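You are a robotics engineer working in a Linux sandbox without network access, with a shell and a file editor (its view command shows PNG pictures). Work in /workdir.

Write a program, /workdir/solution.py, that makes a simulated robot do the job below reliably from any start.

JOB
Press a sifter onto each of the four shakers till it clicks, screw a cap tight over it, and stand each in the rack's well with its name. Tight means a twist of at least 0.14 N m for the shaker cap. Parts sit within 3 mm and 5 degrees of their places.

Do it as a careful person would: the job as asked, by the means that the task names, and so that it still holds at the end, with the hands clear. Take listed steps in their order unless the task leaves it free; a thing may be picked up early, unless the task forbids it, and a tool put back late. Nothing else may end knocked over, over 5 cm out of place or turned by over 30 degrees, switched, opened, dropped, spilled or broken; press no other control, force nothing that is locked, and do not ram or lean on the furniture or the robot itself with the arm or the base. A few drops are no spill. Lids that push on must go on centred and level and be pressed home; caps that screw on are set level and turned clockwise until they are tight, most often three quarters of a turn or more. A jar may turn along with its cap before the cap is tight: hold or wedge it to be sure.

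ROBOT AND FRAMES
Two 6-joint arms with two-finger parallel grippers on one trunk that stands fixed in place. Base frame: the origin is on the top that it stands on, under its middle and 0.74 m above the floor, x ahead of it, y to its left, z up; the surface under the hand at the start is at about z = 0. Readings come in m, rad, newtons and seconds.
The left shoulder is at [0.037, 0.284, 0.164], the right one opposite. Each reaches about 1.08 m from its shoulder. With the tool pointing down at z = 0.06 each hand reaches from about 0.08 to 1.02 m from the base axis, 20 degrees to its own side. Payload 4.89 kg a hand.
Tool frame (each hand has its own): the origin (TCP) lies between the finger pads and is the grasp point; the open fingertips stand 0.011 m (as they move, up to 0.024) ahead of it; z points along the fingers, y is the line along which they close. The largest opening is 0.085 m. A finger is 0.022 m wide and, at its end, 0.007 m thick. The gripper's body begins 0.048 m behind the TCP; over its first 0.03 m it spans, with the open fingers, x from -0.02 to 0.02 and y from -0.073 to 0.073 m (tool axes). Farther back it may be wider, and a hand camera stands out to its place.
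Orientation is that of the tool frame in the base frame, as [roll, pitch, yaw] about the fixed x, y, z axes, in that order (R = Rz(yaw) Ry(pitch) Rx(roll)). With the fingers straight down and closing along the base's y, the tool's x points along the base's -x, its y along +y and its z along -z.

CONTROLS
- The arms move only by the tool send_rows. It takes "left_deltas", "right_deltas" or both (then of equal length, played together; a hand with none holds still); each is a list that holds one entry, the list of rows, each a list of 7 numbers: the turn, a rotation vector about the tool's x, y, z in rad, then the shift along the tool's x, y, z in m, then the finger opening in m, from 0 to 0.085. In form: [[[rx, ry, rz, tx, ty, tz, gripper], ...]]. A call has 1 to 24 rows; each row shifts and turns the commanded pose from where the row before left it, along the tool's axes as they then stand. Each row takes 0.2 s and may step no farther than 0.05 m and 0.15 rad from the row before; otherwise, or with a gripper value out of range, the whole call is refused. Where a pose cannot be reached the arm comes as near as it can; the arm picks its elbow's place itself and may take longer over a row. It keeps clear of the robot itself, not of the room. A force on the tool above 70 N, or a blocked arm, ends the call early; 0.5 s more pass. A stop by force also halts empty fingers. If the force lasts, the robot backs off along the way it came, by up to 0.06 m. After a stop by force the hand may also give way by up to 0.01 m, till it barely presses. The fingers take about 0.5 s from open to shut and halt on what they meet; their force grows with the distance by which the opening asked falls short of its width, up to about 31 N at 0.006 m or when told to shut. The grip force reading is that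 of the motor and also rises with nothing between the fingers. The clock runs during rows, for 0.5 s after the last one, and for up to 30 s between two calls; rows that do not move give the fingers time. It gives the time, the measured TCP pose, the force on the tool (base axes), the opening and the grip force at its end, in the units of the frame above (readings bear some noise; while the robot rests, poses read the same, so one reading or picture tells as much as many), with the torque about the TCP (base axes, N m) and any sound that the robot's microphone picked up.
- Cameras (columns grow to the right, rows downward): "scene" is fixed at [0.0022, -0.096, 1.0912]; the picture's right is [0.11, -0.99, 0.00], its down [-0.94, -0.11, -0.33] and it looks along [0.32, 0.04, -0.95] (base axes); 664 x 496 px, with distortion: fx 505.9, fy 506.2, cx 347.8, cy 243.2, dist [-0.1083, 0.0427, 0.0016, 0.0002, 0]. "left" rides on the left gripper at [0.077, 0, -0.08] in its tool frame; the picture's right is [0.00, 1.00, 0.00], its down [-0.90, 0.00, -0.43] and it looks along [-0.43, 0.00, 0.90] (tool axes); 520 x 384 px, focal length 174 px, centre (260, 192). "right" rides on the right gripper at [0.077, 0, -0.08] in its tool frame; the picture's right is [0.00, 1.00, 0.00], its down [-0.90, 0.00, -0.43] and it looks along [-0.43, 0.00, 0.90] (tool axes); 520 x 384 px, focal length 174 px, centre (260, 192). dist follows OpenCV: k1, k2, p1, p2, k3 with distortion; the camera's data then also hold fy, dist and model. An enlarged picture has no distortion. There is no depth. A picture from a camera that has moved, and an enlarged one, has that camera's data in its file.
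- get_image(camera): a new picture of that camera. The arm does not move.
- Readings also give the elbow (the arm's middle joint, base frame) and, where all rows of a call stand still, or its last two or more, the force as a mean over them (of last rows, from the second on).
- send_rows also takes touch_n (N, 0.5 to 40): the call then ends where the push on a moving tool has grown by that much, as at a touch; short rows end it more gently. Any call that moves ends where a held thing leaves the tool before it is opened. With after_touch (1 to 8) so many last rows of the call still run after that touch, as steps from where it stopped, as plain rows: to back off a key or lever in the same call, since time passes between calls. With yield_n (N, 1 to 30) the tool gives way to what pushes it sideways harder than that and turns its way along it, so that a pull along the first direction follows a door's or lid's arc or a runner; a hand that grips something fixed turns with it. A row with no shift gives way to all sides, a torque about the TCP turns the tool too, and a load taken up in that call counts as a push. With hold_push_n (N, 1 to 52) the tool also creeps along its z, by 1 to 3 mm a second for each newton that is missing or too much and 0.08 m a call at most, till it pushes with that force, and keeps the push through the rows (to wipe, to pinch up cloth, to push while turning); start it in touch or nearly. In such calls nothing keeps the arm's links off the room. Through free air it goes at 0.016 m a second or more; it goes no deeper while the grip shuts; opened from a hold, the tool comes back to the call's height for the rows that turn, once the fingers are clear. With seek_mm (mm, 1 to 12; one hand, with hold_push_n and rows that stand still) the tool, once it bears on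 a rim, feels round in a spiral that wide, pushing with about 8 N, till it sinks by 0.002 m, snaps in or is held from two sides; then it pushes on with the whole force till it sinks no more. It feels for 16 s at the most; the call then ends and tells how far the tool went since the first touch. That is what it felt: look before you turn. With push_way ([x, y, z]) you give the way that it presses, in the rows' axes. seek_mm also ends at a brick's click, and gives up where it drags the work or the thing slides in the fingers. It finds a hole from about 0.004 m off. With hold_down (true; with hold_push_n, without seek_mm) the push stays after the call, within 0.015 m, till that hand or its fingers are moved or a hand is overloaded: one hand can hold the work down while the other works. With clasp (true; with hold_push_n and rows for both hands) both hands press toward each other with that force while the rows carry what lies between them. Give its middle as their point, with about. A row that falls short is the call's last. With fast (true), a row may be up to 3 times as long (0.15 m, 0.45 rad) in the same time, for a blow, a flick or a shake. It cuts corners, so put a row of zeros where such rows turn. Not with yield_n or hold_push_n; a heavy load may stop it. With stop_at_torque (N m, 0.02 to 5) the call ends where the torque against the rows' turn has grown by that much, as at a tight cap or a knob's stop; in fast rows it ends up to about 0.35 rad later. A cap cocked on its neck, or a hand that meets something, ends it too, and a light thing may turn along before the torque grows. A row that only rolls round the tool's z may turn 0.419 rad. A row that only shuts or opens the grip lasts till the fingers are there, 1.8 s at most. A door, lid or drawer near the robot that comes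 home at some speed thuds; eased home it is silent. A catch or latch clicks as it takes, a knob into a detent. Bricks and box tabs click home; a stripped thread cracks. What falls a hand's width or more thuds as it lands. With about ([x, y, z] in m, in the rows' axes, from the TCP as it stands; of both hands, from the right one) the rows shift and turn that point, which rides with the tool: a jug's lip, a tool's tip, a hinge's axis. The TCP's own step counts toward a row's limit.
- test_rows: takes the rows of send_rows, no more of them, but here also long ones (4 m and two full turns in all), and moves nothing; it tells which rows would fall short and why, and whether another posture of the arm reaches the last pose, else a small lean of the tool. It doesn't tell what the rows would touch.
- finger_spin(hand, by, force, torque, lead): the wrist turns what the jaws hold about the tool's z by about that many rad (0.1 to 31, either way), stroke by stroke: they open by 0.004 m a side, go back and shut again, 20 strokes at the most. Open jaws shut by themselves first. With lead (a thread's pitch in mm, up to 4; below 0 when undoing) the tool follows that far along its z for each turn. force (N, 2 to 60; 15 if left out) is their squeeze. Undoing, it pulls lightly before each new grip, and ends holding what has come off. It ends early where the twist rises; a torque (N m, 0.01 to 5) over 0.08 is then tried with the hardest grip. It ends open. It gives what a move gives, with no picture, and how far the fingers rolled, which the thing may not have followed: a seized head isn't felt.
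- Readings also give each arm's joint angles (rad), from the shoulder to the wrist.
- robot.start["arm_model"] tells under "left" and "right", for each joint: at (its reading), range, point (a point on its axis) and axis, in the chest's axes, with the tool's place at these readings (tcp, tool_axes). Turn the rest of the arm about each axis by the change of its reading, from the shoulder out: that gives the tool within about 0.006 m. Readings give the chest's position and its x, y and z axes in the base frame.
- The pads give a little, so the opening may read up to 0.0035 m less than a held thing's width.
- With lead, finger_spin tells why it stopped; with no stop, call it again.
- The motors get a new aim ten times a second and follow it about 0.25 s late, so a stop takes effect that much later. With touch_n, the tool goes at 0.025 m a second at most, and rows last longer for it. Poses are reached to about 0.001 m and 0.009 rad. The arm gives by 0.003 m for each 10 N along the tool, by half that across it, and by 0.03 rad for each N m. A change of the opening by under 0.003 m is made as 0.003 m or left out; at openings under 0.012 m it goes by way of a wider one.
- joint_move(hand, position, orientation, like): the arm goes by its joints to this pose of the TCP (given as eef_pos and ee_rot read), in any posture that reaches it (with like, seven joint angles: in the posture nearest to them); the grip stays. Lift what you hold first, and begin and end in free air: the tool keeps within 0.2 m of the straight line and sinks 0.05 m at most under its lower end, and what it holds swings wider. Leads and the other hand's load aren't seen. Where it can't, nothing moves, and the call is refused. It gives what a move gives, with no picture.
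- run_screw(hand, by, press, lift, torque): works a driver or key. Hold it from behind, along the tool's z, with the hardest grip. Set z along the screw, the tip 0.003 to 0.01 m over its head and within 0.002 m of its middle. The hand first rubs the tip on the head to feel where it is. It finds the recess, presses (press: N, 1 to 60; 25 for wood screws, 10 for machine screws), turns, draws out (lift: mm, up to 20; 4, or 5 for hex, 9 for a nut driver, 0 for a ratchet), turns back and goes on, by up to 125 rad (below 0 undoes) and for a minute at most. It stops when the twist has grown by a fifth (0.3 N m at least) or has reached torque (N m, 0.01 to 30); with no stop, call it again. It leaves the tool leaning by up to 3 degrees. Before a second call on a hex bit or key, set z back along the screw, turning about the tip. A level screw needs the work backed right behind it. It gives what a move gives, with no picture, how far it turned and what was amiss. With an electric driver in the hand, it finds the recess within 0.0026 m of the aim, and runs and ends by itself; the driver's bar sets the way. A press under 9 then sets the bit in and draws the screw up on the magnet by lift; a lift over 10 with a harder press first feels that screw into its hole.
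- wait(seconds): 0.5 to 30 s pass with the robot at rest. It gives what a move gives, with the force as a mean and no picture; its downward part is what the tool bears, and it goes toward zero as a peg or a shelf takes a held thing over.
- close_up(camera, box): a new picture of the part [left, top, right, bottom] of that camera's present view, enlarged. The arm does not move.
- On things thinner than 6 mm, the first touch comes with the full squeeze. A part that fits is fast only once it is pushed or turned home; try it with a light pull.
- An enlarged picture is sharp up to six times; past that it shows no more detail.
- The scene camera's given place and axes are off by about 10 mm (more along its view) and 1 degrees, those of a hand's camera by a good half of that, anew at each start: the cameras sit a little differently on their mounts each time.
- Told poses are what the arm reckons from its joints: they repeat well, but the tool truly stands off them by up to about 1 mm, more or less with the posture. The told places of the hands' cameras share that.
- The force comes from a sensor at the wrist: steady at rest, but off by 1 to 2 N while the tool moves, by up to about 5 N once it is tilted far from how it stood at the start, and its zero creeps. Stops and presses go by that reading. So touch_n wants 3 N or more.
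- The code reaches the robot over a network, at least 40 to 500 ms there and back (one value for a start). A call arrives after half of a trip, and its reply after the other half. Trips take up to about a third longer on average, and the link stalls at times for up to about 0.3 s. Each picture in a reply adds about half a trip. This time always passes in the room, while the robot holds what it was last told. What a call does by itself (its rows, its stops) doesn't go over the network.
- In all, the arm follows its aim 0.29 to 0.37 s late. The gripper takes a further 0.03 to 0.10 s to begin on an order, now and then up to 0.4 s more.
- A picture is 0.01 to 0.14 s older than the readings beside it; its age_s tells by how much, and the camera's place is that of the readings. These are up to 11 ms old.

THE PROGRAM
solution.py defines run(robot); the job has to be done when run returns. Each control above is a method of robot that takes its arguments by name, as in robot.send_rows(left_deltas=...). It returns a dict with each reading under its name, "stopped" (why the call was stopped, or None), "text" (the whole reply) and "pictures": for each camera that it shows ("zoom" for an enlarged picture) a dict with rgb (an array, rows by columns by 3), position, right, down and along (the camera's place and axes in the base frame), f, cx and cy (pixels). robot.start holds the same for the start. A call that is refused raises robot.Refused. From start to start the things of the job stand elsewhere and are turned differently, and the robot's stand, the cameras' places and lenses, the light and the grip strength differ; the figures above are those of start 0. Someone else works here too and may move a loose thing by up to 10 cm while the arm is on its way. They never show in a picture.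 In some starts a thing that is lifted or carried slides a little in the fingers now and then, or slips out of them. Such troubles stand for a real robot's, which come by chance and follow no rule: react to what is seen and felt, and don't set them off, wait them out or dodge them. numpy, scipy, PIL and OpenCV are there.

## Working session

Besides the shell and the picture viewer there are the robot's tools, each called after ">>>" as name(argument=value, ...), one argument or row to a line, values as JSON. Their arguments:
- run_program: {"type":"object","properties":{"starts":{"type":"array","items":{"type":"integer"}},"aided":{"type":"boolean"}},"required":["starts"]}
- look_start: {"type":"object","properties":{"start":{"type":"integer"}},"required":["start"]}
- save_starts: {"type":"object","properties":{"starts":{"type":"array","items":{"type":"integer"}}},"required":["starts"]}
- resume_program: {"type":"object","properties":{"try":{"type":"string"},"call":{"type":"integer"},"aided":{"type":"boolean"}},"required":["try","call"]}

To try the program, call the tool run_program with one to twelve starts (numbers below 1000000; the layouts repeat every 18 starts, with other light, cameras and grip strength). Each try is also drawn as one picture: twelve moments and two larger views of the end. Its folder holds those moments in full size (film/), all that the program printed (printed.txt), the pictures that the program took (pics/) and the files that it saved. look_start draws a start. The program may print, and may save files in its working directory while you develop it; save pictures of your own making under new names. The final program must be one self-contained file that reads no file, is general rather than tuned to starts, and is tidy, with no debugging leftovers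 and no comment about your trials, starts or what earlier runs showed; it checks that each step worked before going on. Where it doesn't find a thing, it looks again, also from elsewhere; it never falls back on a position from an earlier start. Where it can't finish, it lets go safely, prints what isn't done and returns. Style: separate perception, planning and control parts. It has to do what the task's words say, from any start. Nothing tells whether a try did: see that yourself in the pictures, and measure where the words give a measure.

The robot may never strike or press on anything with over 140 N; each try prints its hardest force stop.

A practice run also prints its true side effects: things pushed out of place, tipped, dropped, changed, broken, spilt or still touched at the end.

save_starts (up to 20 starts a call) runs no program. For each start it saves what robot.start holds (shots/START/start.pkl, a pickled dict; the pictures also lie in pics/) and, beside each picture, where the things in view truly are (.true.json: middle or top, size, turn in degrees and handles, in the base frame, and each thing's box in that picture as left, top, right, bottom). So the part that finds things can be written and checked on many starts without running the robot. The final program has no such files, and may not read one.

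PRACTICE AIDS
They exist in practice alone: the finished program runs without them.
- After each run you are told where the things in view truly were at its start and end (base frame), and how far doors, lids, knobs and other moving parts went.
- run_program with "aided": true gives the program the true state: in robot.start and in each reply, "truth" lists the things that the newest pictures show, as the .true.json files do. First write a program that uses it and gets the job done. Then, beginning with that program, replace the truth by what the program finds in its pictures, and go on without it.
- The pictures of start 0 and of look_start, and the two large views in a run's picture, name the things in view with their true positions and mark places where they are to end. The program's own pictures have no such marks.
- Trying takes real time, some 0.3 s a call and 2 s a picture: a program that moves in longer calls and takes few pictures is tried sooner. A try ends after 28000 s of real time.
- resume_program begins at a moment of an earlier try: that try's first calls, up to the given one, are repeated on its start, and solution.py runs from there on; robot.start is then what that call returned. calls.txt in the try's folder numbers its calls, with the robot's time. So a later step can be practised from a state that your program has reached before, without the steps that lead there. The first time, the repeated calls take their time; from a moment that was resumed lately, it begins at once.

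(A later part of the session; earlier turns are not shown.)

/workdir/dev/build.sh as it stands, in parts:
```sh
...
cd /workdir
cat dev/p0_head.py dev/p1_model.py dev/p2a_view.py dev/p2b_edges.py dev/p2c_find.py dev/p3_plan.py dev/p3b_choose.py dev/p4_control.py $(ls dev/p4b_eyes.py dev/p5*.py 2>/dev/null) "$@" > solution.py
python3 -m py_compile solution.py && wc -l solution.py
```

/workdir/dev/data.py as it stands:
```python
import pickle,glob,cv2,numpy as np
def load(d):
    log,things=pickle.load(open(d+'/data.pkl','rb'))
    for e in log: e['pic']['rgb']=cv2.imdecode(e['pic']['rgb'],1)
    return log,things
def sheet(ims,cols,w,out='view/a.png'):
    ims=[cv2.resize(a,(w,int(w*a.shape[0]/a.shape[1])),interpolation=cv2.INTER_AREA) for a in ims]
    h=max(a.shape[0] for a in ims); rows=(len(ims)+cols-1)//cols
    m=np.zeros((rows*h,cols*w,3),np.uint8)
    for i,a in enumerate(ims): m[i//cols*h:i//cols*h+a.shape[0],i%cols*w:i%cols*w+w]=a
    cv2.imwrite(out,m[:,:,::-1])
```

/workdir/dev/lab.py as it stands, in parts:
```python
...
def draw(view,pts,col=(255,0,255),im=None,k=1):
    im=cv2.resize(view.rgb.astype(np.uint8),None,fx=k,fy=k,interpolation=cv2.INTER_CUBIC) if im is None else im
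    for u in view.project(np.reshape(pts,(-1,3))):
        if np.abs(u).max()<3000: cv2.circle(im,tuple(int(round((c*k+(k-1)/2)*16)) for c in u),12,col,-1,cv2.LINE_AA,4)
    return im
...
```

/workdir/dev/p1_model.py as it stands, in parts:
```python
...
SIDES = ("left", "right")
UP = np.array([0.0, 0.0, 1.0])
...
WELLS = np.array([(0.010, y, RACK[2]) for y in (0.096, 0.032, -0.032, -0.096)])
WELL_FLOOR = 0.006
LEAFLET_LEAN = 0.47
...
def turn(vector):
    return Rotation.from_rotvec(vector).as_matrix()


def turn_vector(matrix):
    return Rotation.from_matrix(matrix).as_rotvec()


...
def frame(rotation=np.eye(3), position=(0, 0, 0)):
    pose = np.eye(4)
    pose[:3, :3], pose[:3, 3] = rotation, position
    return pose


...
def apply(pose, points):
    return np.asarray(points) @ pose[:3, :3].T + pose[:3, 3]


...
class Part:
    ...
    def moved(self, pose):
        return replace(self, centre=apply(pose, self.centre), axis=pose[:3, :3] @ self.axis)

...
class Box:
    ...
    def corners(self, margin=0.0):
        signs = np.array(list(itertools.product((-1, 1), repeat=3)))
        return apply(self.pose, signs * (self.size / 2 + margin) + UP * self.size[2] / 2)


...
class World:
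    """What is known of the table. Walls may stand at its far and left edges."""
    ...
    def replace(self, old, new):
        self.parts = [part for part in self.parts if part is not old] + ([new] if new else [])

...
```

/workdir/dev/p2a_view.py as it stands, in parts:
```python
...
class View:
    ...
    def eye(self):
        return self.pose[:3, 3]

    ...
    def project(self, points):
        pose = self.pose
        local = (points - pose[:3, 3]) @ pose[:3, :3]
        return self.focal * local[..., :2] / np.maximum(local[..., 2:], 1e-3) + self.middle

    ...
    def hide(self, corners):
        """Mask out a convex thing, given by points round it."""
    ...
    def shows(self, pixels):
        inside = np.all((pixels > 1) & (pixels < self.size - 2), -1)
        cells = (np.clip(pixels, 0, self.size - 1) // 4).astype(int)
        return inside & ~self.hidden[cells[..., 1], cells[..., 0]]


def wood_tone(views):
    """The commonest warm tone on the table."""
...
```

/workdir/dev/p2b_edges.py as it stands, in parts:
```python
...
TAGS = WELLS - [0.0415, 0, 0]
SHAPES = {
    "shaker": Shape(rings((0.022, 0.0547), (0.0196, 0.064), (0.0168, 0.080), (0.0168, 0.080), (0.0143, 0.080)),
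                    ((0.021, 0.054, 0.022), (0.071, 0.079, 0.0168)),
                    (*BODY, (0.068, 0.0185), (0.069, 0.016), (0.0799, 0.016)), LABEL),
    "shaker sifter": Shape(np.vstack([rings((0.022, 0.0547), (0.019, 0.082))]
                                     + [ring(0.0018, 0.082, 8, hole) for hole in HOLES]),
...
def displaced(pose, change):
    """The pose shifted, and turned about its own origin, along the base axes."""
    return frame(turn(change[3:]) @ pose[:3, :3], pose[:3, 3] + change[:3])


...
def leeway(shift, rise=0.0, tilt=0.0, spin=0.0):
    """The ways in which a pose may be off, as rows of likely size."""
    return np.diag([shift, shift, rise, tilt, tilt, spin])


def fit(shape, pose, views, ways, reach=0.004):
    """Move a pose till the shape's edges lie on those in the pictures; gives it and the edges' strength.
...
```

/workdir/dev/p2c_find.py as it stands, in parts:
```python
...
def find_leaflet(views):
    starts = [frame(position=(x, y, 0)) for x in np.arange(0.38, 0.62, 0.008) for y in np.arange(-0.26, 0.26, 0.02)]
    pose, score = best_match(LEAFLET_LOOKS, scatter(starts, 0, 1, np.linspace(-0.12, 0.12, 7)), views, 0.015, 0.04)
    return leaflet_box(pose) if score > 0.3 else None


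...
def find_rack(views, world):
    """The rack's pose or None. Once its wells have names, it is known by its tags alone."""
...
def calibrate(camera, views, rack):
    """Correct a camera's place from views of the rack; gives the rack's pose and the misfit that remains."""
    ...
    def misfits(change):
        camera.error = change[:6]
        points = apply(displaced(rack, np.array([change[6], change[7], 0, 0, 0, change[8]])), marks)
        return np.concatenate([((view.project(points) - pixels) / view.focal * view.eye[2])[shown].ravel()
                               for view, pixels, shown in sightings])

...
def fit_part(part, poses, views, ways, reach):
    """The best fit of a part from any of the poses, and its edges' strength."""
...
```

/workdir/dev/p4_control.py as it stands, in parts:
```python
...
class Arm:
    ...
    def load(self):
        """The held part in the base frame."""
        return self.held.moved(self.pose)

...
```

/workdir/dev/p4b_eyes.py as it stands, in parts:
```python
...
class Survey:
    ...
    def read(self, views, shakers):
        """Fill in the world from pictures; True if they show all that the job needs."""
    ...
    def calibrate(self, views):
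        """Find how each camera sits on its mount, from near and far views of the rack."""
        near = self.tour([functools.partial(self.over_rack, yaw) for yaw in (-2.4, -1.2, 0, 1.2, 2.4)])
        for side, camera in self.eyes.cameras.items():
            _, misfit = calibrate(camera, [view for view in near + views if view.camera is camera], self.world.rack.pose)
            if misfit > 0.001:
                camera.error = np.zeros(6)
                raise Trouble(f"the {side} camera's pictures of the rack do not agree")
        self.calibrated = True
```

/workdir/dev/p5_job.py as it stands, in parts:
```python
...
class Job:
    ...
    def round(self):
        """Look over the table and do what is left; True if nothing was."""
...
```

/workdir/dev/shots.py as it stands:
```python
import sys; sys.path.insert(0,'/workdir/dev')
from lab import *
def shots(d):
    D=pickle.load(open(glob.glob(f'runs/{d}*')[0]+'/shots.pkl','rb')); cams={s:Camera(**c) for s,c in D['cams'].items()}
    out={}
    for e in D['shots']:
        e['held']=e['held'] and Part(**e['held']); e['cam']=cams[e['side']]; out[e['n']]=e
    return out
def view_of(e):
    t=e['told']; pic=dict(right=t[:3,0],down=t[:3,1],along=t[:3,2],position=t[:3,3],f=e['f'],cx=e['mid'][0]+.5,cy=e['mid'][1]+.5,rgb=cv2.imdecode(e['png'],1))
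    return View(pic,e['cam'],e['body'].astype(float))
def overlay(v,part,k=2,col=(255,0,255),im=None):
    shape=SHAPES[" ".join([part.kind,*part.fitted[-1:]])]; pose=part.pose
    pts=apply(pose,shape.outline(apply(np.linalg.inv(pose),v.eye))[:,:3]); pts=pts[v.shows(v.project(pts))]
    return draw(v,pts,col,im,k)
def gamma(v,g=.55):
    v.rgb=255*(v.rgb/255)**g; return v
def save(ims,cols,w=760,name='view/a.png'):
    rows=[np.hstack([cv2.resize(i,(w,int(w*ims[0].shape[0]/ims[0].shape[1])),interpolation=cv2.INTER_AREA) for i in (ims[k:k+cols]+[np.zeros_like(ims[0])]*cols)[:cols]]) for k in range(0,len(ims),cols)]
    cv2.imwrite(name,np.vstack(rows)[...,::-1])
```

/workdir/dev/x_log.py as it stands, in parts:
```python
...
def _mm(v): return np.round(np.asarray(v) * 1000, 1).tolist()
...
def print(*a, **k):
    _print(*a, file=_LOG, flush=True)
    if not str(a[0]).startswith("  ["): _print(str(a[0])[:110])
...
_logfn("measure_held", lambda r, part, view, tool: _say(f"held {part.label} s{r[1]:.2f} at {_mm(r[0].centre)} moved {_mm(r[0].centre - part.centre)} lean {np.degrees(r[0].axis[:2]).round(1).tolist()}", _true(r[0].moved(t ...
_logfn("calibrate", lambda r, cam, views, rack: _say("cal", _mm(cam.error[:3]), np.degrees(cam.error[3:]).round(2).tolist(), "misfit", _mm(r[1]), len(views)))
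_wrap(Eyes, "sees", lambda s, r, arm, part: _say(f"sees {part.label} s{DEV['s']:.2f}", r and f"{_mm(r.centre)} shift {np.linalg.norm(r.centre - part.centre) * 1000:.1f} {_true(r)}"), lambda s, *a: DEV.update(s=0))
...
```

```bash
cd /workdir; cat dev/p2c_find.py; cat dev/lab.py
```

```text
def patch(points, normal=UP):
    points = np.asarray(points)[:, :3]
    return np.hstack([points, np.broadcast_to(normal, points.shape)])


def band(radius, *heights):
    points = np.vstack([ring(radius, height, 12) for height in heights])
    return patch(points, unit(points[:, :3] * [1, 1, 0]))


def disc(height, *radii, centre=(0, 0)):
    return patch(np.vstack([ring(radius, height, 8, centre) for radius in radii]))


def looks_of(part):
    """The patches of a part's surface, each with its tint and its weight."""
    if part.kind == "sifter":
        return [(disc(0.010, 0.004, 0.009), "holes", 1), (disc(0.010, 0.0135, 0.017), "white", 1)]
    if part.kind == "cap":
        return [(disc(0.023, 0.007, 0.014, 0.020), "dark", 1)]
    label, filling = COLOURS[part.name]
    neck = (band(0.0225, 0.068, 0.080), "dark", 0.3) if "cap" in part.fitted else (band(0.018, 0.065, 0.076), "white", 1)
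    return [(band(0.021, 0.007, 0.017), filling, 0.5), (band(0.022, 0.024, 0.030, 0.047), label, 1), neck]


TAG_PATCHES = [patch(rectangle(tag, (0.008, 0.024), RACK[2], 2)) for tag in TAGS]
RACK_LOOKS = [(np.vstack(TAG_PATCHES), "tag", 1),
              (np.vstack([disc(RACK[2], 0.017, centre=well) for well in WELLS]), "well", 1)]
BOARD_LOOKS = [(patch(rectangle((0, 0), (0.117, 0.142), BOARD, 8)), "board", 1),
               (patch(rectangle((0, 0), (0.137, 0.162), 0, 8)), "wood", 1)]
PANEL = turn([0, LEAFLET_LEAN, 0])
LEAFLET_LOOKS = [(patch(np.vstack([stroke((0, -0.205, 0.005), (0, 0.205, 0.005), 16)]
                                  + [stroke((0, y, 0), (0, y, 0.12), 6) for y in (-0.205, 0.205)])[:, :3] @ PANEL.T),
                  "white", 1),
                 (patch(np.vstack([stroke((-0.008, -0.205, 0), (-0.008, 0.205, 0), 16)]
                                  + [stroke((0, y, 0), (0.04, y, 0), 4) for y in (-0.235, 0.235)])), "wood", 0.5)]


def match(looks, poses, views):
    """For each pose, how well the pictures show the patches' tints there (0 to 1)."""
    result = np.zeros(len(poses))
    for surface, tint, importance in looks:
        points = np.einsum("nij,pj->npi", poses[:, :3, :3], surface[:, :3]) + poses[:, None, :3, 3]
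        normals = np.einsum("nij,pj->npi", poses[:, :3, :3], surface[:, 3:])
        hits, seen = np.zeros(len(poses)), np.full(len(poses), 0.01 * len(surface))
        for view in views:
            if view.shows(view.project(points[::23])).any():
                pixels = view.project(points)
                weight = np.maximum(np.sum(normals * unit(view.eye - points), -1) - 0.15, 0) * view.shows(pixels)
                hits += np.sum(weight * likeness(sample(view.tone, pixels), tint), 1)
                seen += weight.sum(1)
        result += importance * np.log(hits / seen + 0.02)
    return np.exp(result / sum(importance for _, _, importance in looks))


def scatter(poses, shift, steps, spins=(0,)):
    """Copies of poses, shifted over a level grid and turned about the vertical."""
    line = np.linspace(-shift, shift, steps)
    shifts = np.array(list(itertools.product(line, line, [0])))
    spun = np.array([frame(turn(UP * spin) @ pose[:3, :3], pose[:3, 3]) for pose in poses for spin in spins])
    result = np.repeat(spun, len(shifts), 0)
    result[:, :3, 3] += np.tile(shifts, (len(spun), 1))
    return result


def best_match(looks, poses, views, step, spin=0.0):
    """The best of the poses, improved on two finer grids, and its match."""
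    for _ in range(3):
        scores = match(looks, poses, views)
        best = poses[scores.argmax()]
        poses = scatter([best], step * 0.7, 5, (-spin / 2, 0, spin / 2) if spin else (0,))
        step, spin = step / 2, spin / 2
    return best, scores.max()


def blobs(views, world, tint, height, area, apart=0.025, most=12):
    """Places at a height above the table where patches of a tint show, the largest first."""
    found = []
    for view in views:
        ground = view.at_height(view.cells, height)
        mask = (likeness(sample(view.tone, view.cells), tint) > 0.5) & ~view.hidden & world.on_table(ground, -0.03)
        labels, count = ndimage.label(mask, np.ones((3, 3)))
        cell = (4 * (view.eye[2] - height) / view.focal) ** 2
        for index in np.flatnonzero(np.bincount(labels.ravel(), minlength=1)[1:] * cell > area) + 1:
            found.append((np.sum(labels == index) * cell, np.median(ground[labels == index], 0) * [1, 1, 0]))
    places = []
    for _, place in sorted(found, key=lambda blob: -blob[0]):
        if all(np.linalg.norm(place - other) > apart for other in places):
            places.append(place)
    return places[:most]


def find_leaflet(views):
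    starts = [frame(position=(x, y, 0)) for x in np.arange(0.38, 0.62, 0.008) for y in np.arange(-0.26, 0.26, 0.02)]
    pose, score = best_match(LEAFLET_LOOKS, scatter(starts, 0, 1, np.linspace(-0.12, 0.12, 7)), views, 0.015, 0.04)
    return leaflet_box(pose) if score > 0.3 else None


def regions(views, tints, area):
    """The connected stretches of the table's plane that show the tints, each as its points, largest first."""
    points = np.stack(np.meshgrid(np.arange(-0.2, 0.9, 0.005), np.arange(-0.9, 0.9, 0.005), [0]), -1)[:, :, 0]
    hits, seen = np.zeros(points.shape[:2]), np.zeros(points.shape[:2])
    for view in views:
        pixels = view.project(points)
        tone, shown = sample(view.tone, pixels), view.shows(pixels)
        hits += shown * np.max([likeness(tone, tint) for tint in tints], 0)
        seen += shown
    labels, count = ndimage.label(ndimage.binary_opening(hits > 0.3 * seen + 0.1, iterations=2))
    stretches = [points[labels == index + 1] for index in range(count)]
    return sorted((stretch for stretch in stretches if len(stretch) * 0.005 ** 2 > area), key=len, reverse=True)


def find_table(views):
    """The near, far, right and left edges of the table's top, or None."""
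    for top in regions(views, ("wood", "board"), 0.3):
        return (*np.percentile(top[:, 0], [0.3, 99.8]), *np.percentile(top[:, 1], [0.2, 99.8]))
    return None


def find_boards(views):
    boards = []
    for stretch in regions(views, ("board",), 0.015):
        starts = scatter([frame(position=stretch.mean(0))], 0.075, 11, np.arange(18) * math.pi / 18)
        pose, score = best_match(BOARD_LOOKS, starts, views, 0.015, math.pi / 18)
        if score > 0.45 and all(board.outside(pose[:3, 3]) > 0 for board in boards):
            pose, _ = fit(SHAPES["board"], pose, views, leeway(0.005, spin=0.03), 0.008)
            boards.append(Box(pose, np.array([0.25, 0.30, BOARD])))
    return boards


def find_rack(views, world):
    """The rack's pose or None. Once its wells have names, it is known by its tags alone."""
    looks = [(tag, COLOURS[name][0], 1) for tag, name in zip(TAG_PATCHES, world.wells) if name != "pepper"] or RACK_LOOKS
    starts = [frame(turn(UP * yaw), place - turn(UP * yaw) @ (tag * [1, 1, 0]))
              for place in blobs(views, world, "tag", RACK[2], 0.0002, most=10)
              for tag in TAGS for yaw in np.arange(48) * math.pi / 24]
    if not starts:
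        return None
    pose, score = best_match(looks, np.array(starts), views, 0.015, math.pi / 24)
    return pose if score > 0.25 else None


def name_wells(views, rack):
    shown = {name: [match([(tag, label, 1)], rack[None], views)[0] for tag in TAG_PATCHES]
             for name, (label, _) in COLOURS.items()}
    return max(itertools.permutations(COLOURS), key=lambda names: sum(shown[name][k] for k, name in enumerate(names)))


def calibrate(camera, views, rack):
    """Correct a camera's place from views of the rack; gives the rack's pose and the misfit that remains."""
    marks = np.vstack([WELLS, TAGS])

    def misfits(change):
        camera.error = change[:6]
        points = apply(displaced(rack, np.array([change[6], change[7], 0, 0, 0, change[8]])), marks)
        return np.concatenate([((view.project(points) - pixels) / view.focal * view.eye[2])[shown].ravel()
                               for view, pixels, shown in sightings])

    for reach, ways in ((0.016, leeway(0.01, 0.008, 0.015, 0.05)), (0.003, leeway(0.002, 0.002, 0.005, 0.01))):
        sightings = []
        for view in views:
            pose, strength = fit(SHAPES["rack"], rack, [view], ways, reach)
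            pixels = view.project(apply(pose, marks))
            if strength > 0.15 and view.shows(pixels).sum() >= 4:
                sightings.append((view, pixels, view.shows(pixels)))
        if len(sightings) < 4:
            return rack, math.inf
        change = least_squares(lambda change: np.append(misfits(change) / 0.0004, change[:6] / ([0.01] * 3 + [0.02] * 3)),
                               np.append(camera.error, [0, 0, 0]), loss="soft_l1", x_scale=0.01).x
        misfit = np.percentile(np.abs(misfits(change)), 75)
        rack = displaced(rack, np.array([change[6], change[7], 0, 0, 0, change[8]]))
    return rack, misfit


def hide_part(views, part):
    corners = np.vstack([ring(part.radius + 0.003, height, 12)[:, :3]
                         for height in (0, np.linalg.norm(part.top - part.foot) + 0.001)])
    for view in views:
        view.hide(apply(part.pose, corners))


def set_down(part, axis, ground, eye):
    """The part turned to an axis and moved along the line of sight till it touches the ground."""
    height = ground + part.height / 2 * abs(axis[2]) + part.radius * math.hypot(*axis[:2])
    centre = part.centre + (eye - part.centre) * (height - part.centre[2]) / (eye[2] - part.centre[2])
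    return replace(part, centre=centre, axis=axis)


def fit_part(part, poses, views, ways, reach):
    """The best fit of a part from any of the poses, and its edges' strength."""
    shape = SHAPES[" ".join([part.kind, *part.fitted[-1:]])]
    spins = np.arange(4) * math.pi / 12 if "sifter" in (part.kind, *part.fitted[-1:]) else (0,)
    results = []
    for pose, spin in itertools.product(poses, spins):
        all_ways = np.vstack([ways, [0, 0, 0, *(0.3 * pose[:3, 2])]])
        results.append(fit(shape, pose @ frame(turn(UP * spin)), views, all_ways, reach))
    pose, strength = max(results, key=lambda result: result[1])
    return part.placed(pose), strength


def measure(part, views, world, reach=0.008):
    """A part's exact pose and the strength of its edges: level on table or board, or leaning on a board's edge."""
    views = [view for view in views if view.shows(view.project(part.centre))]
    if not views:
        return part, 0.0
    eye = views[0].eye if len(views) == 1 else part.centre + UP
    edge = world.off_boards(part.centre)
    near_edge = abs(edge) < part.radius + 0.012
    axis = unit(part.axis * [1, 1, 0]) if part.lying else UP * np.sign(part.axis[2])
    ways = leeway(0.004, 0.001, 0.02, 0.1) if part.lying else leeway(0.004)
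    results = []
    for ground in (0, BOARD) if near_edge else (world.ground(part.centre),):
        level, strength = fit_part(part, [set_down(part, axis, ground, eye).pose], views, ways, reach)
        clear = world.off_boards(level.centre)
        stable = clear < 0.003 if ground else clear > part.radius - 0.003
        results.append((level, strength * (1 if stable else 0.8)))
    if near_edge and not part.lying:
        away = unit([world.off_boards(part.centre + step) - edge for step in np.eye(3) * 1e-4])
        starts = [set_down(part, axis * math.cos(tilt) + axis[2] * away * math.sin(tilt), 0, eye).pose
                  for tilt in (0.26, 0.42)]
        leaning, strength = fit_part(part, starts, views, leeway(0.004, 0.002, 0.08), reach)
        if leaning.tilt > 0.15 and -0.008 < world.off_boards(leaning.centre) < part.radius + 0.008:
            results.append((set_down(leaning, leaning.axis, 0, eye), 0.95 * strength))
    return max(results, key=lambda result: result[1])


def measure_held(part, view, tool):
    """The pose of a held part in the tool frame. It can slide along the pads and swing between them."""
    x, y, z = tool[:3, :3].T
    none = np.zeros(3)
    ways = np.array([[*0.003 * x, *none], [*0.002 * z, *none], [*0.0007 * y, *none],
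                     [*none, *0.06 * y], [*none, *0.008 * x], [*none, *0.008 * z]])
    found = part.moved(tool)
    for reach in (0.008, 0.002, 0.002):
        found, strength = fit_part(found, [found.pose], [view], ways, reach)
    return found.moved(np.linalg.inv(tool)), strength


def find_shaker(views, world, shaker):
    """Where a shaker with a given name and fittings stands or lies, and how well it matches."""
    looks, results = looks_of(shaker), [(None, 0.0)]
    for place in blobs(views, world, COLOURS[shaker.name][0], 0.04, 0.00004, most=5):
        ground = UP * world.ground(place)
        standing = scatter([frame(position=place + ground)], 0.036, 13)
        standing[:, 2, 3] = world.ground(standing[:, :3, 3])
        results.append(best_match(looks, standing, views, 0.006))
        lying = [Part("shaker", place + ground + UP * shaker.radius, heading(yaw)).pose
                 for yaw in np.arange(24) * math.pi / 12]
        results.append(best_match(looks, scatter(lying, 0.016, 5), views, 0.008, math.pi / 12))
    pose, score = max(results, key=lambda result: result[1])
    return (shaker.placed(pose) if score else None), score


def find_discs(views, world, kind):
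    """The sifters or the caps in the pictures, the clearest first."""
    model, found = Part(kind, np.zeros(3), UP), []
    tint, area = ("holes", 0.00008) if kind == "sifter" else ("dark", 0.0003)
    for _ in range(2):
        results = []
        for place in blobs(views, world, tint, model.height + BOARD / 2, area, apart=0.015):
            starts = scatter([frame(position=place)], 0.025, 11)
            starts[:, 2, 3] = world.ground(starts[:, :3, 3])
            results.append(best_match(looks_of(model), starts, views, 0.005))
        for pose, score in sorted(results, key=lambda result: -result[1]):
            part = model.placed(pose)
            if (score > 0.4 and world.on_table(part.centre) and world.leaflet[0].distance(part.centre) > 0.005
                    and all(np.linalg.norm(part.centre - other.centre) > 0.03 for other, _ in found)):
                found.append((part, score))
                hide_part(views, part)
    return found


def find_racked(views, world, shaker):
    """The shaker as it stands in its well, or None if the pictures don't show it there."""
    part = shaker.standing(world.well(shaker.name))
    scores = {name: match([(band(0.022, 0.029, 0.047), label, 1)], part.pose[None], views)[0]
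              for name, (label, _) in COLOURS.items()}
    lid = match([(disc(part.height + sum(RISE.values()), 0.007, 0.014, 0.019), "dark", 1)], part.pose[None], views)[0]
    return part if lid > 0.4 and max(scores, key=scores.get) == shaker.name else None


def find_parts(views, world, shakers):
    """All the shakers, caps and sifters that the pictures show."""
    racked = [part for part in (find_racked(views, world, shaker) for shaker in shakers if "cap" in shaker.fitted) if part]
    for view in views:
        view.hide(world.rack.corners(0.002))
    for part in racked:
        hide_part(views, part)
    loose = []
    guesses = [(find_shaker(views, world, shaker), shaker) for shaker in shakers
               if all(part.name != shaker.name for part in racked)]
    for (part, score), shaker in sorted(guesses, key=lambda guess: -guess[0][1]):
        if part and any(np.linalg.norm(part.centre - other.centre) < 0.04 for other in loose):
            part, score = find_shaker(views, world, shaker)
        if score > 0.2:
            loose.append(part)
            hide_part(views, part)
    loose += [part for kind in ("cap", "sifter") for part, _ in find_discs(views, world, kind)]
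    for view in views:
        view.unmask()
    measured = [measure(part, views, world, 0.012) for part in loose]
    return racked + [part for part, strength in measured if part.kind == "shaker" or strength > 0.2]
import sys,glob,pickle,os,time
os.chdir('/workdir')
for f in ['p0_head','p1_model','p2a_view','p2b_edges','p2c_find','p3_plan']:
    if os.path.exists(f'dev/{f}.py'): exec(compile(open(f'dev/{f}.py').read(),f,'exec'))
exec(open('dev/exp_common.py').read().split('def show')[0])
from data import load,sheet
KIN={s:Kinematics(s,MODEL[s],np.array([0,0,0.164])) for s in SIDES}
DIRS=sorted(glob.glob('runs/01[0-2]_*'),key=lambda d:int(d.split('start')[1]))
def dirof(n): return glob.glob(f'runs/01[0-2]_start{n}')[0]
def tpart(t):
    kind={'sifter':'sifter','shaker cap':'cap'}.get(t['name'],'shaker')
    return Part(kind,np.array(t['centre'],float),UP.copy(),t['name'].split()[0] if kind=='shaker' else '')
def draw(view,pts,col=(255,0,255),im=None,k=1):
    im=cv2.resize(view.rgb.astype(np.uint8),None,fx=k,fy=k,interpolation=cv2.INTER_CUBIC) if im is None else im
    for u in view.project(np.reshape(pts,(-1,3))):
        if np.abs(u).max()<3000: cv2.circle(im,tuple(int(round((c*k+(k-1)/2)*16)) for c in u),12,col,-1,cv2.LINE_AA,4)
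    return im
def body(e):
    out=[]
    for s in SIDES:
        pose,links=KIN[s].forward(e['joints'][s]); h=hand_spheres(0.085)
        out.append(np.column_stack([apply(pose[0],h[:,:3]),h[:,3]+0.002]))
        for (a,b),r in zip(links[0],Kinematics.LINK_RADII):
            n=2+int(np.linalg.norm(b-a)/0.03); out.append(np.column_stack([np.linspace(a,b,n),np.full(n,r+0.01)]))
    for (a,b),r in zip(POLE,POLE_RADII):
        n=2+int(np.linalg.norm(b-a)/0.02); out.append(np.column_stack([np.linspace(a,b,n),np.full(n,r+0.008)]))
    return np.vstack(out)
def getset(d,cal=True):
    log,things=load(d)
    cams={s:Camera() for s in SIDES}
    if cal and os.path.exists('dev/cal.pkl'):
        c=pickle.load(open('dev/cal.pkl','rb'))
        for s in SIDES: cams[s].error=c[d,s].copy()
    for e in log: e['view']=View(e['pic'],cams[e['side']],body(e))
    return log,things,cams
if os.path.exists('dev/p3b_choose.py'): exec(compile(open('dev/p3b_choose.py').read(),'p3b','exec'))
def true_world(d):
    log,things=pickle.load(open(d+'/data.pkl','rb')); AX=pickle.load(open('dev/axes.pkl','rb')); W=World(); seen=set()
    for t in things:
        c=np.array(t['centre']); yaw=math.radians(t['yaw'])
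        if t['name']=='green board': W.boards.append(Box(frame(turn(UP*yaw),c*[1,1,0]),np.array(t['size'])))
        elif t['name']=='shaker rack': W.rack=Box(frame(turn(UP*(yaw+math.pi/2)),c*[1,1,0]),RACK); W.wells=tuple(COLOURS)
        elif t['name']=='leaflet':
            W.leaflet=[leaflet_box(frame(turn(UP*(yaw+math.pi/2)),c*[1,1,0]-.0965*heading(yaw+math.pi/2)))]; W.far=c[0]+.11; W.left=c[1]+.635; W.right=c[1]-.635
    for t in things:
        if t['size'][0]>.1: continue
        p=tpart(t)
        if p.name in seen or (p.kind=='cap' and sum(q.kind=='cap' for q in W.parts)==4): continue
        if p.name: seen.add(p.name)
        if t['tilt']>80: p.axis=AX[d,p.name]
        elif t['tilt']>1:
            e=W.off_boards(p.centre); away=unit([W.off_boards(p.centre+s)-e for s in np.eye(3)*1e-4]); a=math.radians(t['tilt']); p.axis=UP*math.cos(a)+away*math.sin(a)
        W.parts.append(p)
    return W
```

```bash
cd /workdir; python3 - <<'E'
import pickle,numpy as np
for run in ('017_start3','017_start8','017_start13'):
    d=pickle.load(open(f'runs/{run}/shots.pkl','rb'))
    seq={}
    for s in d['shots']:
        T=s['truth']
        for j in T:
            if j['name'].endswith('shaker'):
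                for c in T:
                    if c['name']=='shaker cap' and np.linalg.norm(np.array(c['centre'])[:2]-np.array(j['centre'])[:2])<.004:
                        dz=c['centre'][2]-j['centre'][2]
                        rel=int((c['yaw']-j['yaw'])%360)
                        l=seq.setdefault(j['name'],[])
                        if dz<.13 and (not l or abs(l[-1][1]-rel)>1): l.append((s['n'],rel))
    print(run,seq)
E
grep -E "screw 0|tight at" runs/017_start8/log.txt runs/017_start13/log.txt | cut -d: -f2 | sed -E 's/stop False//; s/top \[[^]]*\]//' | cut -c1-90
```

```text
017_start3 {'pepper shaker': [(108, 83), (125, 189), (147, 93)], 'salt shaker': [(208, 303), (224, 20), (246, 315)], 'cayenne shaker': [(307, 272), (321, 4), (344, 271)], 'garlic shaker': [(438, 228), (454, 311), (479, 237)]}
017_start8 {'cayenne shaker': [(133, 14), (149, 100), (174, 14)], 'salt shaker': [(243, 121), (260, 211), (284, 124)], 'pepper shaker': [(350, 225), (366, 339), (391, 224)], 'garlic shaker': [(513, 8), (530, 106), (554, 7)]}
017_start13 {'garlic shaker': [(114, 350), (131, 81), (155, 358)], 'pepper shaker': [(290, 219), (309, 310), (331, 223)], 'cayenne shaker': [(431, 40), (447, 142), (470, 47)]}
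  [164 t312] screw 0.36  wound -2.20  F [-0.5, -0.6, -0.9] Tz 0.05
  [165 t313] screw 0.32  wound -1.88  F [-0.5, -2.2, -0.2] Tz 0.03
  [166 t315] screw 0.36  wound -1.52  F [-0.9, -0.1, 1.1] Tz 0.02
  [167 t316] screw 0.36  wound -1.16  F [-2.5, 1.9, 2.4] Tz 0.19
  [168 t317] screw 0.05  wound -1.11  F [-1.5, 1.1, 2.5] Tz 0.16
  [169 t318] screw 0.10  wound -1.02  F [0.9, -0.6, 0.0] Tz 0.54
The cayenne shaker's cap is tight at 0.54 N m.
  [275 t525] screw 0.36  wound -2.20  F [0.8, -0.2, -3.9] Tz 0.03
  [276 t526] screw 0.36  wound -1.85  F [-0.5, 0.4, -3.6] Tz 0.03
  [277 t528] screw 0.36  wound -1.49  F [0.6, 0.4, -3.5] Tz 0.03
  [278 t529] screw 0.36  wound -1.13  F [-0.8, 0.8, -2.2] Tz 0.16
  [279 t530] screw 0.10  wound -1.03  F [-1.1, 2.5, -1.2] Tz 0.23
The salt shaker's cap is tight at 0.23 N m.
  [380 t720] screw 0.36  wound -2.31  F [0.4, 1.0, -1.6] Tz 0.02
  [381 t721] screw 0.36  wound -1.94  F [0.8, -1.9, 1.4] Tz 0.05
  [382 t723] screw 0.30  wound -1.64  F [0.2, -1.7, 4.8] Tz 0.05
  [383 t724] screw 0.30  wound -1.34  F [3.0, 3.1, -3.5] Tz -0.02
  [384 t725] screw 0.36  wound -0.98  F [1.7, -2.4, 4.2] Tz 0.14
  [385 t726] screw 0.12  wound -0.87  F [4.5, 3.6, -3.8] Tz -0.03
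  [386 t728] screw 0.36  wound -0.53  F [1.4, 0.9, 0.5] Tz 0.66
The pepper shaker's cap is tight at 0.67 N m.
  [545 t1014] screw 0.36  wound -2.21  F [0.3, 0.2, -1.5] Tz 0.05
  [546 t1015] screw 0.34  wound -1.87  F [0.0, 0.2, 0.3] Tz 0.03
  [547 t1017] screw 0.36  wound -1.50  F [1.2, -0.7, -0.6] Tz 0.03
  [548 t1018] screw 0.36  wound -1.15  F [-3.3, 2.4, 4.9] Tz 0.01
  [549 t1019] screw 0.36  wound -0.80  F [1.1, -0.8, -1.9] Tz 0.26
The garlic shaker's cap is tight at 0.25 N m.
  [146 t308] screw 0.36  wound -2.30  F [1.3, -1.2, -1.1] Tz 0.04
  [147 t310] screw 0.34  wound -1.96  F [0.7, -3.2, -0.5] Tz 0.03
  [148 t311] screw 0.36  wound -1.60  F [0.8, -2.0, -1.7] Tz 0.03
  [149 t312] screw 0.36  wound -1.24  F [1.0, -2.4, -1.5] Tz 0.2
The garlic shaker's cap is tight at 0.20 N m.
  [320 t669] screw 0.36  wound -2.21  F [0.9, -0.4, -4.0] Tz 0.04
  [321 t670] screw 0.30  wound -1.91  F [0.9, 0.0, -4.0] Tz 0.03
  [322 t672] screw 0.32  wound -1.59  F [-2.4, 2.5, -2.0] Tz 0.02
  [323 t673] screw 0.34  wound -1.25  F [-2.5, 1.4, -1.1] Tz 0.15
  [324 t674] screw 0.08  wound -1.18  F [-3.8, 2.7, 3.4] Tz 0.17
  [325 t676] screw 0.05  wound -1.13  F [-4.5, 3.3, 4.0] Tz 0.16
  [326 t677] screw 0.06  wound -1.07  F [-1.8, 1.2, -2.2] Tz 0.24
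The pepper shaker's cap is tight at 0.26 N m.
  [461 t940] screw 0.36  wound -2.21  F [-1.3, 1.1, -0.1] Tz 0.03
  [462 t941] screw 0.32  wound -1.90  F [-3.1, 2.1, -0.3] Tz 0.02
  [463 t943] screw 0.34  wound -1.55  F [-4.9, 3.1, 1.3] Tz 0.01
  [464 t944] screw 0.36  wound -1.19  F [-4.6, 3.5, 1.7] Tz 0.06
  [465 t946] screw 0.26  wound -0.94  F [-4.5, 3.5, 0.5] Tz 0.22
The cayenne shaker's cap is tight at 0.24 N m.
```

```bash
cd /workdir; cat > /tmp/a.py <<'E'
exec(open('dev/shots.py').read())
ims=[]
for run,n in (('017_start13',177),('017_start13',490),('017_start13',189),('017_start13',498),('017_start8',466),('017_start13',371)):
    S=shots(run); e=S[n]; v=view_of(e); hid=v.hidden.copy(); gamma(v)
    im=overlay(v,e['held'].moved(e['tool'])) if e['held'] else cv2.resize(v.rgb.astype(np.uint8),None,fx=2,fy=2)
    m=cv2.resize(hid.astype(np.uint8),im.shape[1::-1],interpolation=cv2.INTER_NEAREST)>0
    im[m]=im[m]*.7+np.array([0,0,70]); ims.append(im)
save(ims,3,520)
E
python3 /tmp/a.py
```

```text
(no output)
```

View /workdir/view/a.png

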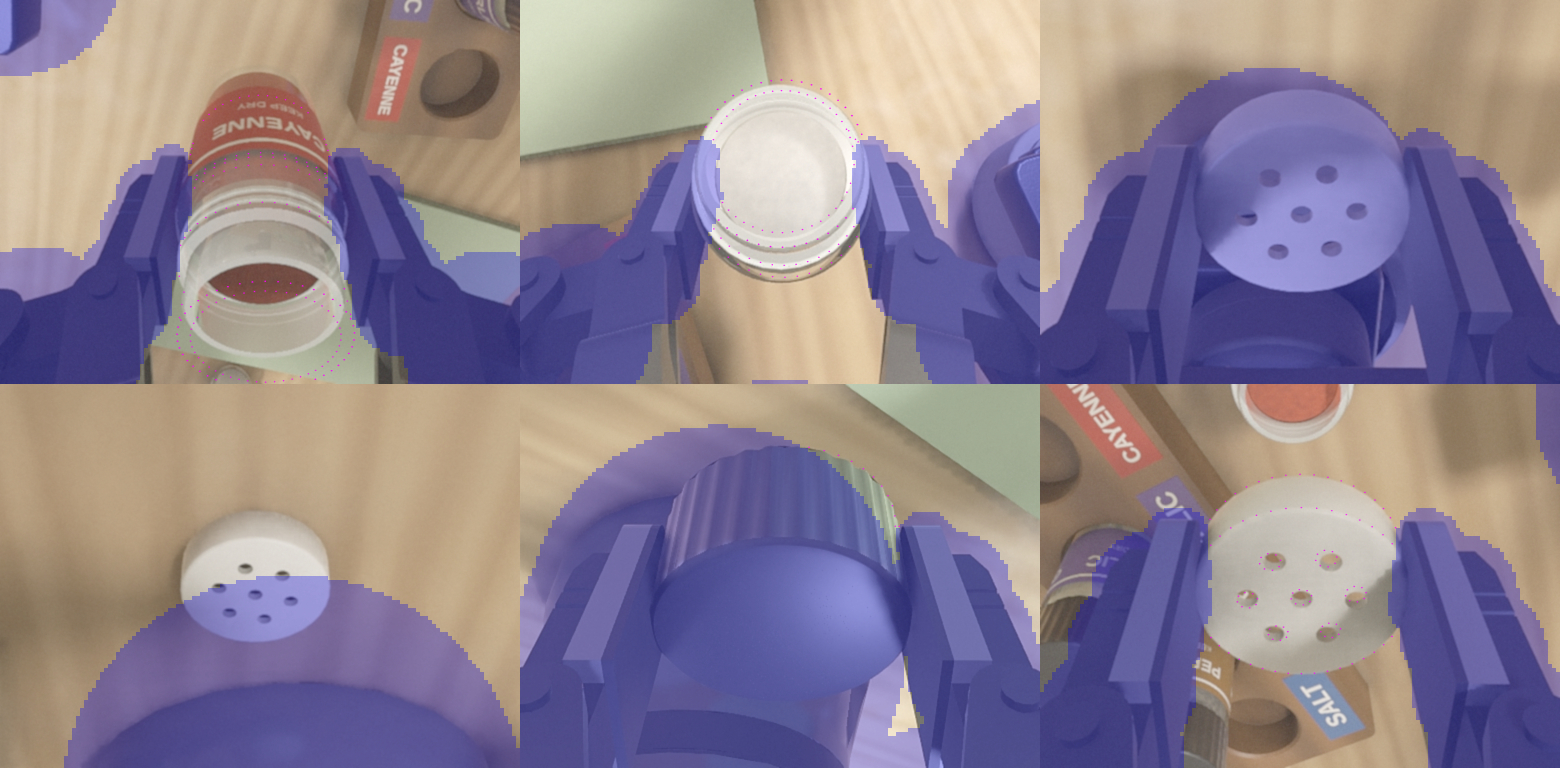

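```bash
cd /workdir; cat > /tmp/a.py <<'E'
exec(open('dev/shots.py').read())
S=shots('017_start0'); es=[e for n,e in S.items() if n<=52]
for e in es: e['cam'].error=np.zeros(6); e['v']=view_of(e)
W=World()
for side in SIDES: 
    vs=[e['v'] for e in es if e['side']==side]; vs[0].camera.wood=wood_tone(vs[:8])
views=[e['v'] for e in es[:16]]
lf=find_leaflet(views); W.leaflet=[lf]
for v in views: v.hide(lf.corners(.005))
pose=find_rack(views,W); print(pose[:3,3], math.degrees(math.atan2(pose[1,0],pose[0,0])))
rack=fit(SHAPES["rack"], pose, views, leeway(0.005, spin=0.03), 0.01)[0]; print(rack[:3,3], math.degrees(math.atan2(rack[1,0],rack[0,0])))
true=frame(turn(UP*math.radians(2)),(.314,.03,0))
ims=[]
for e in es:
    if e['side']=='left':
        v=e['v']; p,s=fit(SHAPES['rack'],rack,[v],leeway(0.01, 0.008, 0.015, 0.05),.016)
        n=v.shows(v.project(apply(p,np.vstack([WELLS,TAGS])))).sum()
        print(e['n'],round(s,2),n,((p[:3,3]-true[:3,3])*1000).round(1),np.degrees(turn_vector(p[:3,:3]@true[:3,:3].T)).round(1))
        if n>=4: ims.append(draw(v,apply(p,SHAPES['rack'].edges[:,:3]),k=1))
save(ims[:9],3,520)
E
python3 /tmp/a.py
```

```text
[0.31925768 0.02836835 0.        ] 3.7499999999999996
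[0.31951074 0.0285794  0.        ] 3.4677816688962357
5 0.26 8 [ 2.5 -1.1 -7.2] [-0.1  0.5  0.7]
6 0.0 0 [ 5.5 -1.4  0. ] [0.  0.  1.5]
8 0.5 8 [ 3.8 -4.5  7.1] [-0.5  0.7  0.4]
9 0.0 0 [ 5.5 -1.4  0. ] [0.  0.  1.5]
11 0.51 8 [ 2.2 -1.8  5.5] [-0.4  0.3  0.3]
12 0.54 2 [ 3.  -1.5  1.3] [-0.   0.1  0.3]
14 0.5 8 [-0.7 -3.   7.4] [-0.2  0.1  0.1]
15 0.52 3 [-0.5 -2.7  4.4] [0.1 0.  0.3]
30 0.41 7 [-0.4  0.1  7.5] [ 0.5 -0.1  0.1]
32 0.4 6 [-0.7  0.   7.2] [ 0.1  0.1 -0. ]
34 0.41 8 [-1.1 -0.8  5.6] [-0.3  1.2 -0. ]
36 0.44 7 [-0.6 -0.9  5.4] [-0.2  0.6 -0.1]
38 0.41 8 [-0.1 -0.4  5.5] [ 0.2  0.3 -0.1]
```

View /workdir/view/a.png

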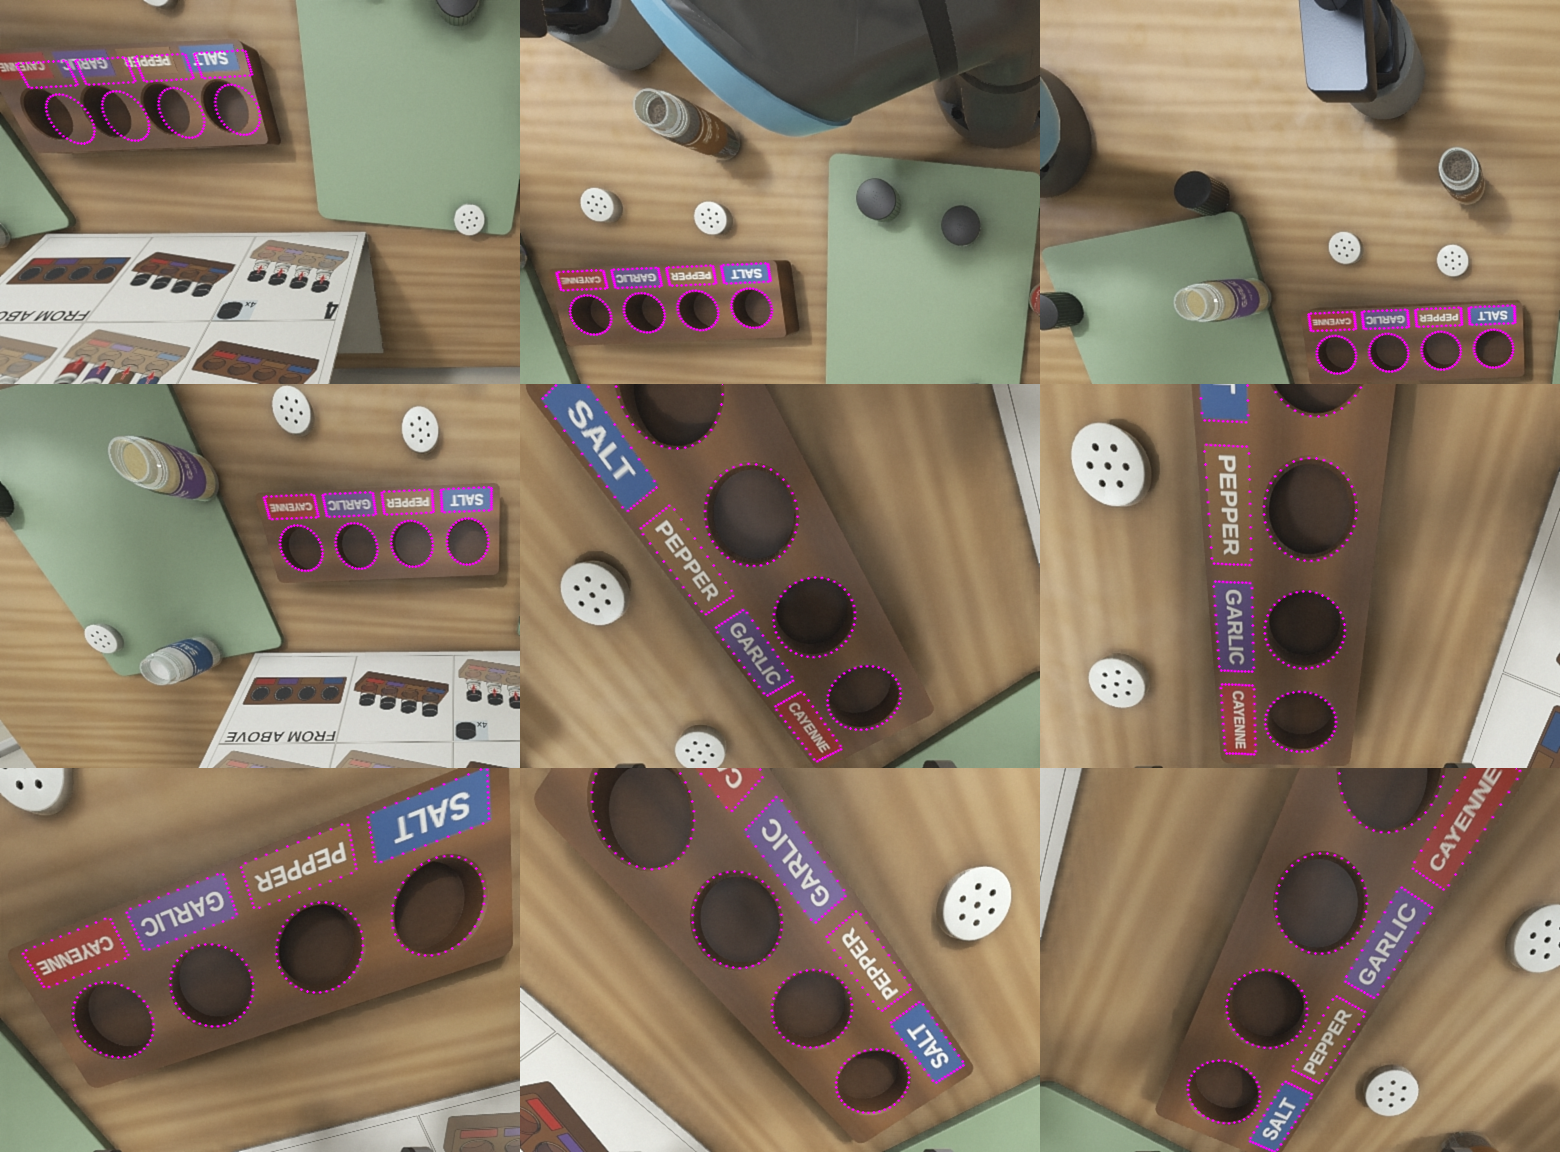

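```bash
cd /workdir; python3 - <<'E'
def sub(p,a,b,n=1):
    s=open(p).read(); assert s.count(a)>=1,(p,a); open(p,'w').write(s.replace(a,b) if n==0 else s.replace(a,b,n))
def cut(p,a,b,new):
    s=open(p).read(); i=s.index(a); j=s.index(b,i) if b else len(s); open(p,'w').write(s[:i]+new+s[j:])
open('dev/ed.py','w').write('''def sub(p,a,b,n=1):
    p='/workdir/dev/'+p; s=open(p).read(); assert s.count(a)>=1,(p,a); open(p,'w').write(s.replace(a,b) if n==0 else s.replace(a,b,n))
def cut(p,a,b,new):
    p='/workdir/dev/'+p; s=open(p).read(); i=s.index(a); j=s.index(b,i) if b else len(s); open(p,'w').write(s[:i]+new+s[j:])
''')
sub('dev/p1_model.py','WELL_FLOOR = 0.006','WELL_FLOOR = 0.008')
cut('dev/p2c_find.py','    for reach, ways in ((0.016','def hide_part','''    for reach, highest, ways in ((0.016, 0.32, leeway(0.01, 0.008, 0.015, 0.05)), (0.008, 1, leeway(0.004, 0.003, 0.008, 0.02)),
                                 (0.003, 1, leeway(0.002, 0.002, 0.005, 0.01))):
        sightings = []
        for view in (view for view in views if view.eye[2] < highest):
            pose, strength = fit(SHAPES["rack"], rack, [view], ways, reach)
            pixels = view.project(apply(pose, marks))
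            if strength > 0.15 and view.shows(pixels).sum() >= 4:
                sightings.append((view, pixels, view.shows(pixels)))
        if len(sightings) < 2:
            return math.inf
        start = np.append(camera.error, [0, 0, 0])
        for loss in ("soft_l1", "cauchy"):
            start = least_squares(lambda change: np.append(misfits(change) / 0.0004, change[:6] / ([0.01] * 3 + [0.02] * 3)),
                                  start, loss=loss, x_scale=0.01).x
        misfit = np.percentile(np.abs(misfits(start)), 75)
        rack = displaced(rack, np.array([start[6], start[7], 0, 0, 0, start[8]]))
    return misfit if len(sightings) >= 4 else math.inf


''')
sub('dev/p2c_find.py',"gives the rack's pose and the misfit that remains.","the near ones first; gives the misfit that remains.")
sub('dev/p2c_find.py',"from views of the rack; the near","from views of the rack, the near")
sub('dev/p4b_eyes.py',"_, misfit = calibrate(","misfit = calibrate(")
sub('dev/x_log.py','"misfit", _mm(r[1])','"misfit", _mm(r)')
cut('dev/p2c_find.py','    found = part.moved(tool)\n','def find_shaker','''    results = []
    for search in (0.001, 0.004, 0.009):
        found = part.moved(tool)
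        for reach in (search, 0.002, 0.002):
            found, strength = fit_part(found, [found.pose], [view], ways, reach)
        results.append((found.moved(np.linalg.inv(tool)), strength))
    return max(results, key=lambda result: result[1] - 8 * np.linalg.norm(result[0].centre - part.centre))


''')
E
cat > /tmp/a.py <<'E'
exec(open('dev/shots.py').read())
for run in ('017_start0','017_start3','017_start8','017_start13'):
    S=shots(run); es=[e for n,e in S.items() if n<=53][:26]
    old={e['side']:e['cam'].error.copy() for e in es}
    for e in es: e['cam'].error=np.zeros(6); e['v']=view_of(e)
    t=[t for e in es for t in e['truth'] if t['name']=='shaker rack'][0]
    rack=frame(turn(UP*math.radians(t['yaw']+91)),np.array(t['centre'])*[1,1,0]+[.005,-.003,0])
    for side in SIDES:
        vs=[e['v'] for e in es if e['side']==side]; m=calibrate(vs[0].camera,vs,rack); c=vs[0].camera.error
        print(run,side,round(m*1000,2),(c[:3]*1000).round(1),np.degrees(c[3:]).round(2),'old',(old[side][:3]*1000).round(1),[round(v.eye[2],2) for v in vs][-6:])
E
python3 /tmp/a.py; cat dev/t_held.py
```

```text
017_start0 left 0.26 [-1.9 -2.8  5.9] [-0.07  0.5   0.49] old [0. 0. 0.] [np.float64(0.42), np.float64(0.23), np.float64(0.23), np.float64(0.23), np.float64(0.23), np.float64(0.23)]
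017_start0 right 0.35 [-4.5 -3.2 -1.2] [0.66 0.59 0.15] old [0. 0. 0.] [np.float64(0.43), np.float64(0.23), np.float64(0.23), np.float64(0.23), np.float64(0.23), np.float64(0.23)]
017_start3 left 0.31 [  0.1   6.1 -13.7] [-0.08  0.09  0.  ] old [  0.    6.1 -13.8] [np.float64(0.45), np.float64(0.25), np.float64(0.25), np.float64(0.25), np.float64(0.25), np.float64(0.25)]
017_start3 right 0.23 [-1.4 -1.6  6.7] [ 0.4  -0.2  -0.07] old [-1.4 -1.6  6.7] [np.float64(0.42), np.float64(0.23), np.float64(0.23), np.float64(0.23), np.float64(0.23), np.float64(0.23)]
017_start8 left 0.3 [ 1.9  4.9 -1.5] [ 0.3   0.66 -0.26] old [ 1.9  4.8 -1.3] [np.float64(0.43), np.float64(0.24), np.float64(0.24), np.float64(0.24), np.float64(0.24), np.float64(0.24)]
017_start8 right 0.24 [-2.8  5.8 -4.3] [-0.05 -0.42 -0.22] old [-2.8  5.8 -4.2] [np.float64(0.44), np.float64(0.24), np.float64(0.24), np.float64(0.24), np.float64(0.24), np.float64(0.24)]
017_start13 left 0.25 [-3.4 -2.8 11.5] [-0.59 -0.24 -0.43] old [-3.5 -2.9 11.4] [np.float64(0.42), np.float64(0.22), np.float64(0.22), np.float64(0.22), np.float64(0.22), np.float64(0.22)]
017_start13 right 0.29 [ 2.8  0.9 -4.1] [ 0.08 -0.16  0.1 ] old [ 2.8  0.8 -4.1] [np.float64(0.43), np.float64(0.24), np.float64(0.24), np.float64(0.24), np.float64(0.24), np.float64(0.24)]
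exec(open('/workdir/dev/shots.py').read())
S=shots(sys.argv[1])
for n in map(int,sys.argv[2:]):
    e=S[n]; v=view_of(e); h=e['held']; out=f'{n} {h.label}'
    for k in range(3):
        h,s=measure_held(h,v,e['tool']); out+=f" | {(h.centre*1000).round(1)} {math.degrees(h.axis[0]):.1f} s{s:.2f}"
    p=h.moved(e['tool']); name={"sifter": "sifter", "cap": "shaker cap"}.get(p.kind, p.label); t=min((t for t in e['truth'] if t['name']==name),key=lambda t:np.linalg.norm(p.centre-t['centre']))
    print(out,'err',((p.centre-t['centre'])@e['tool'][:3,:3]*1000).round(1),f"tilt {math.degrees(p.tilt):.1f}/{t['tilt']}")
```

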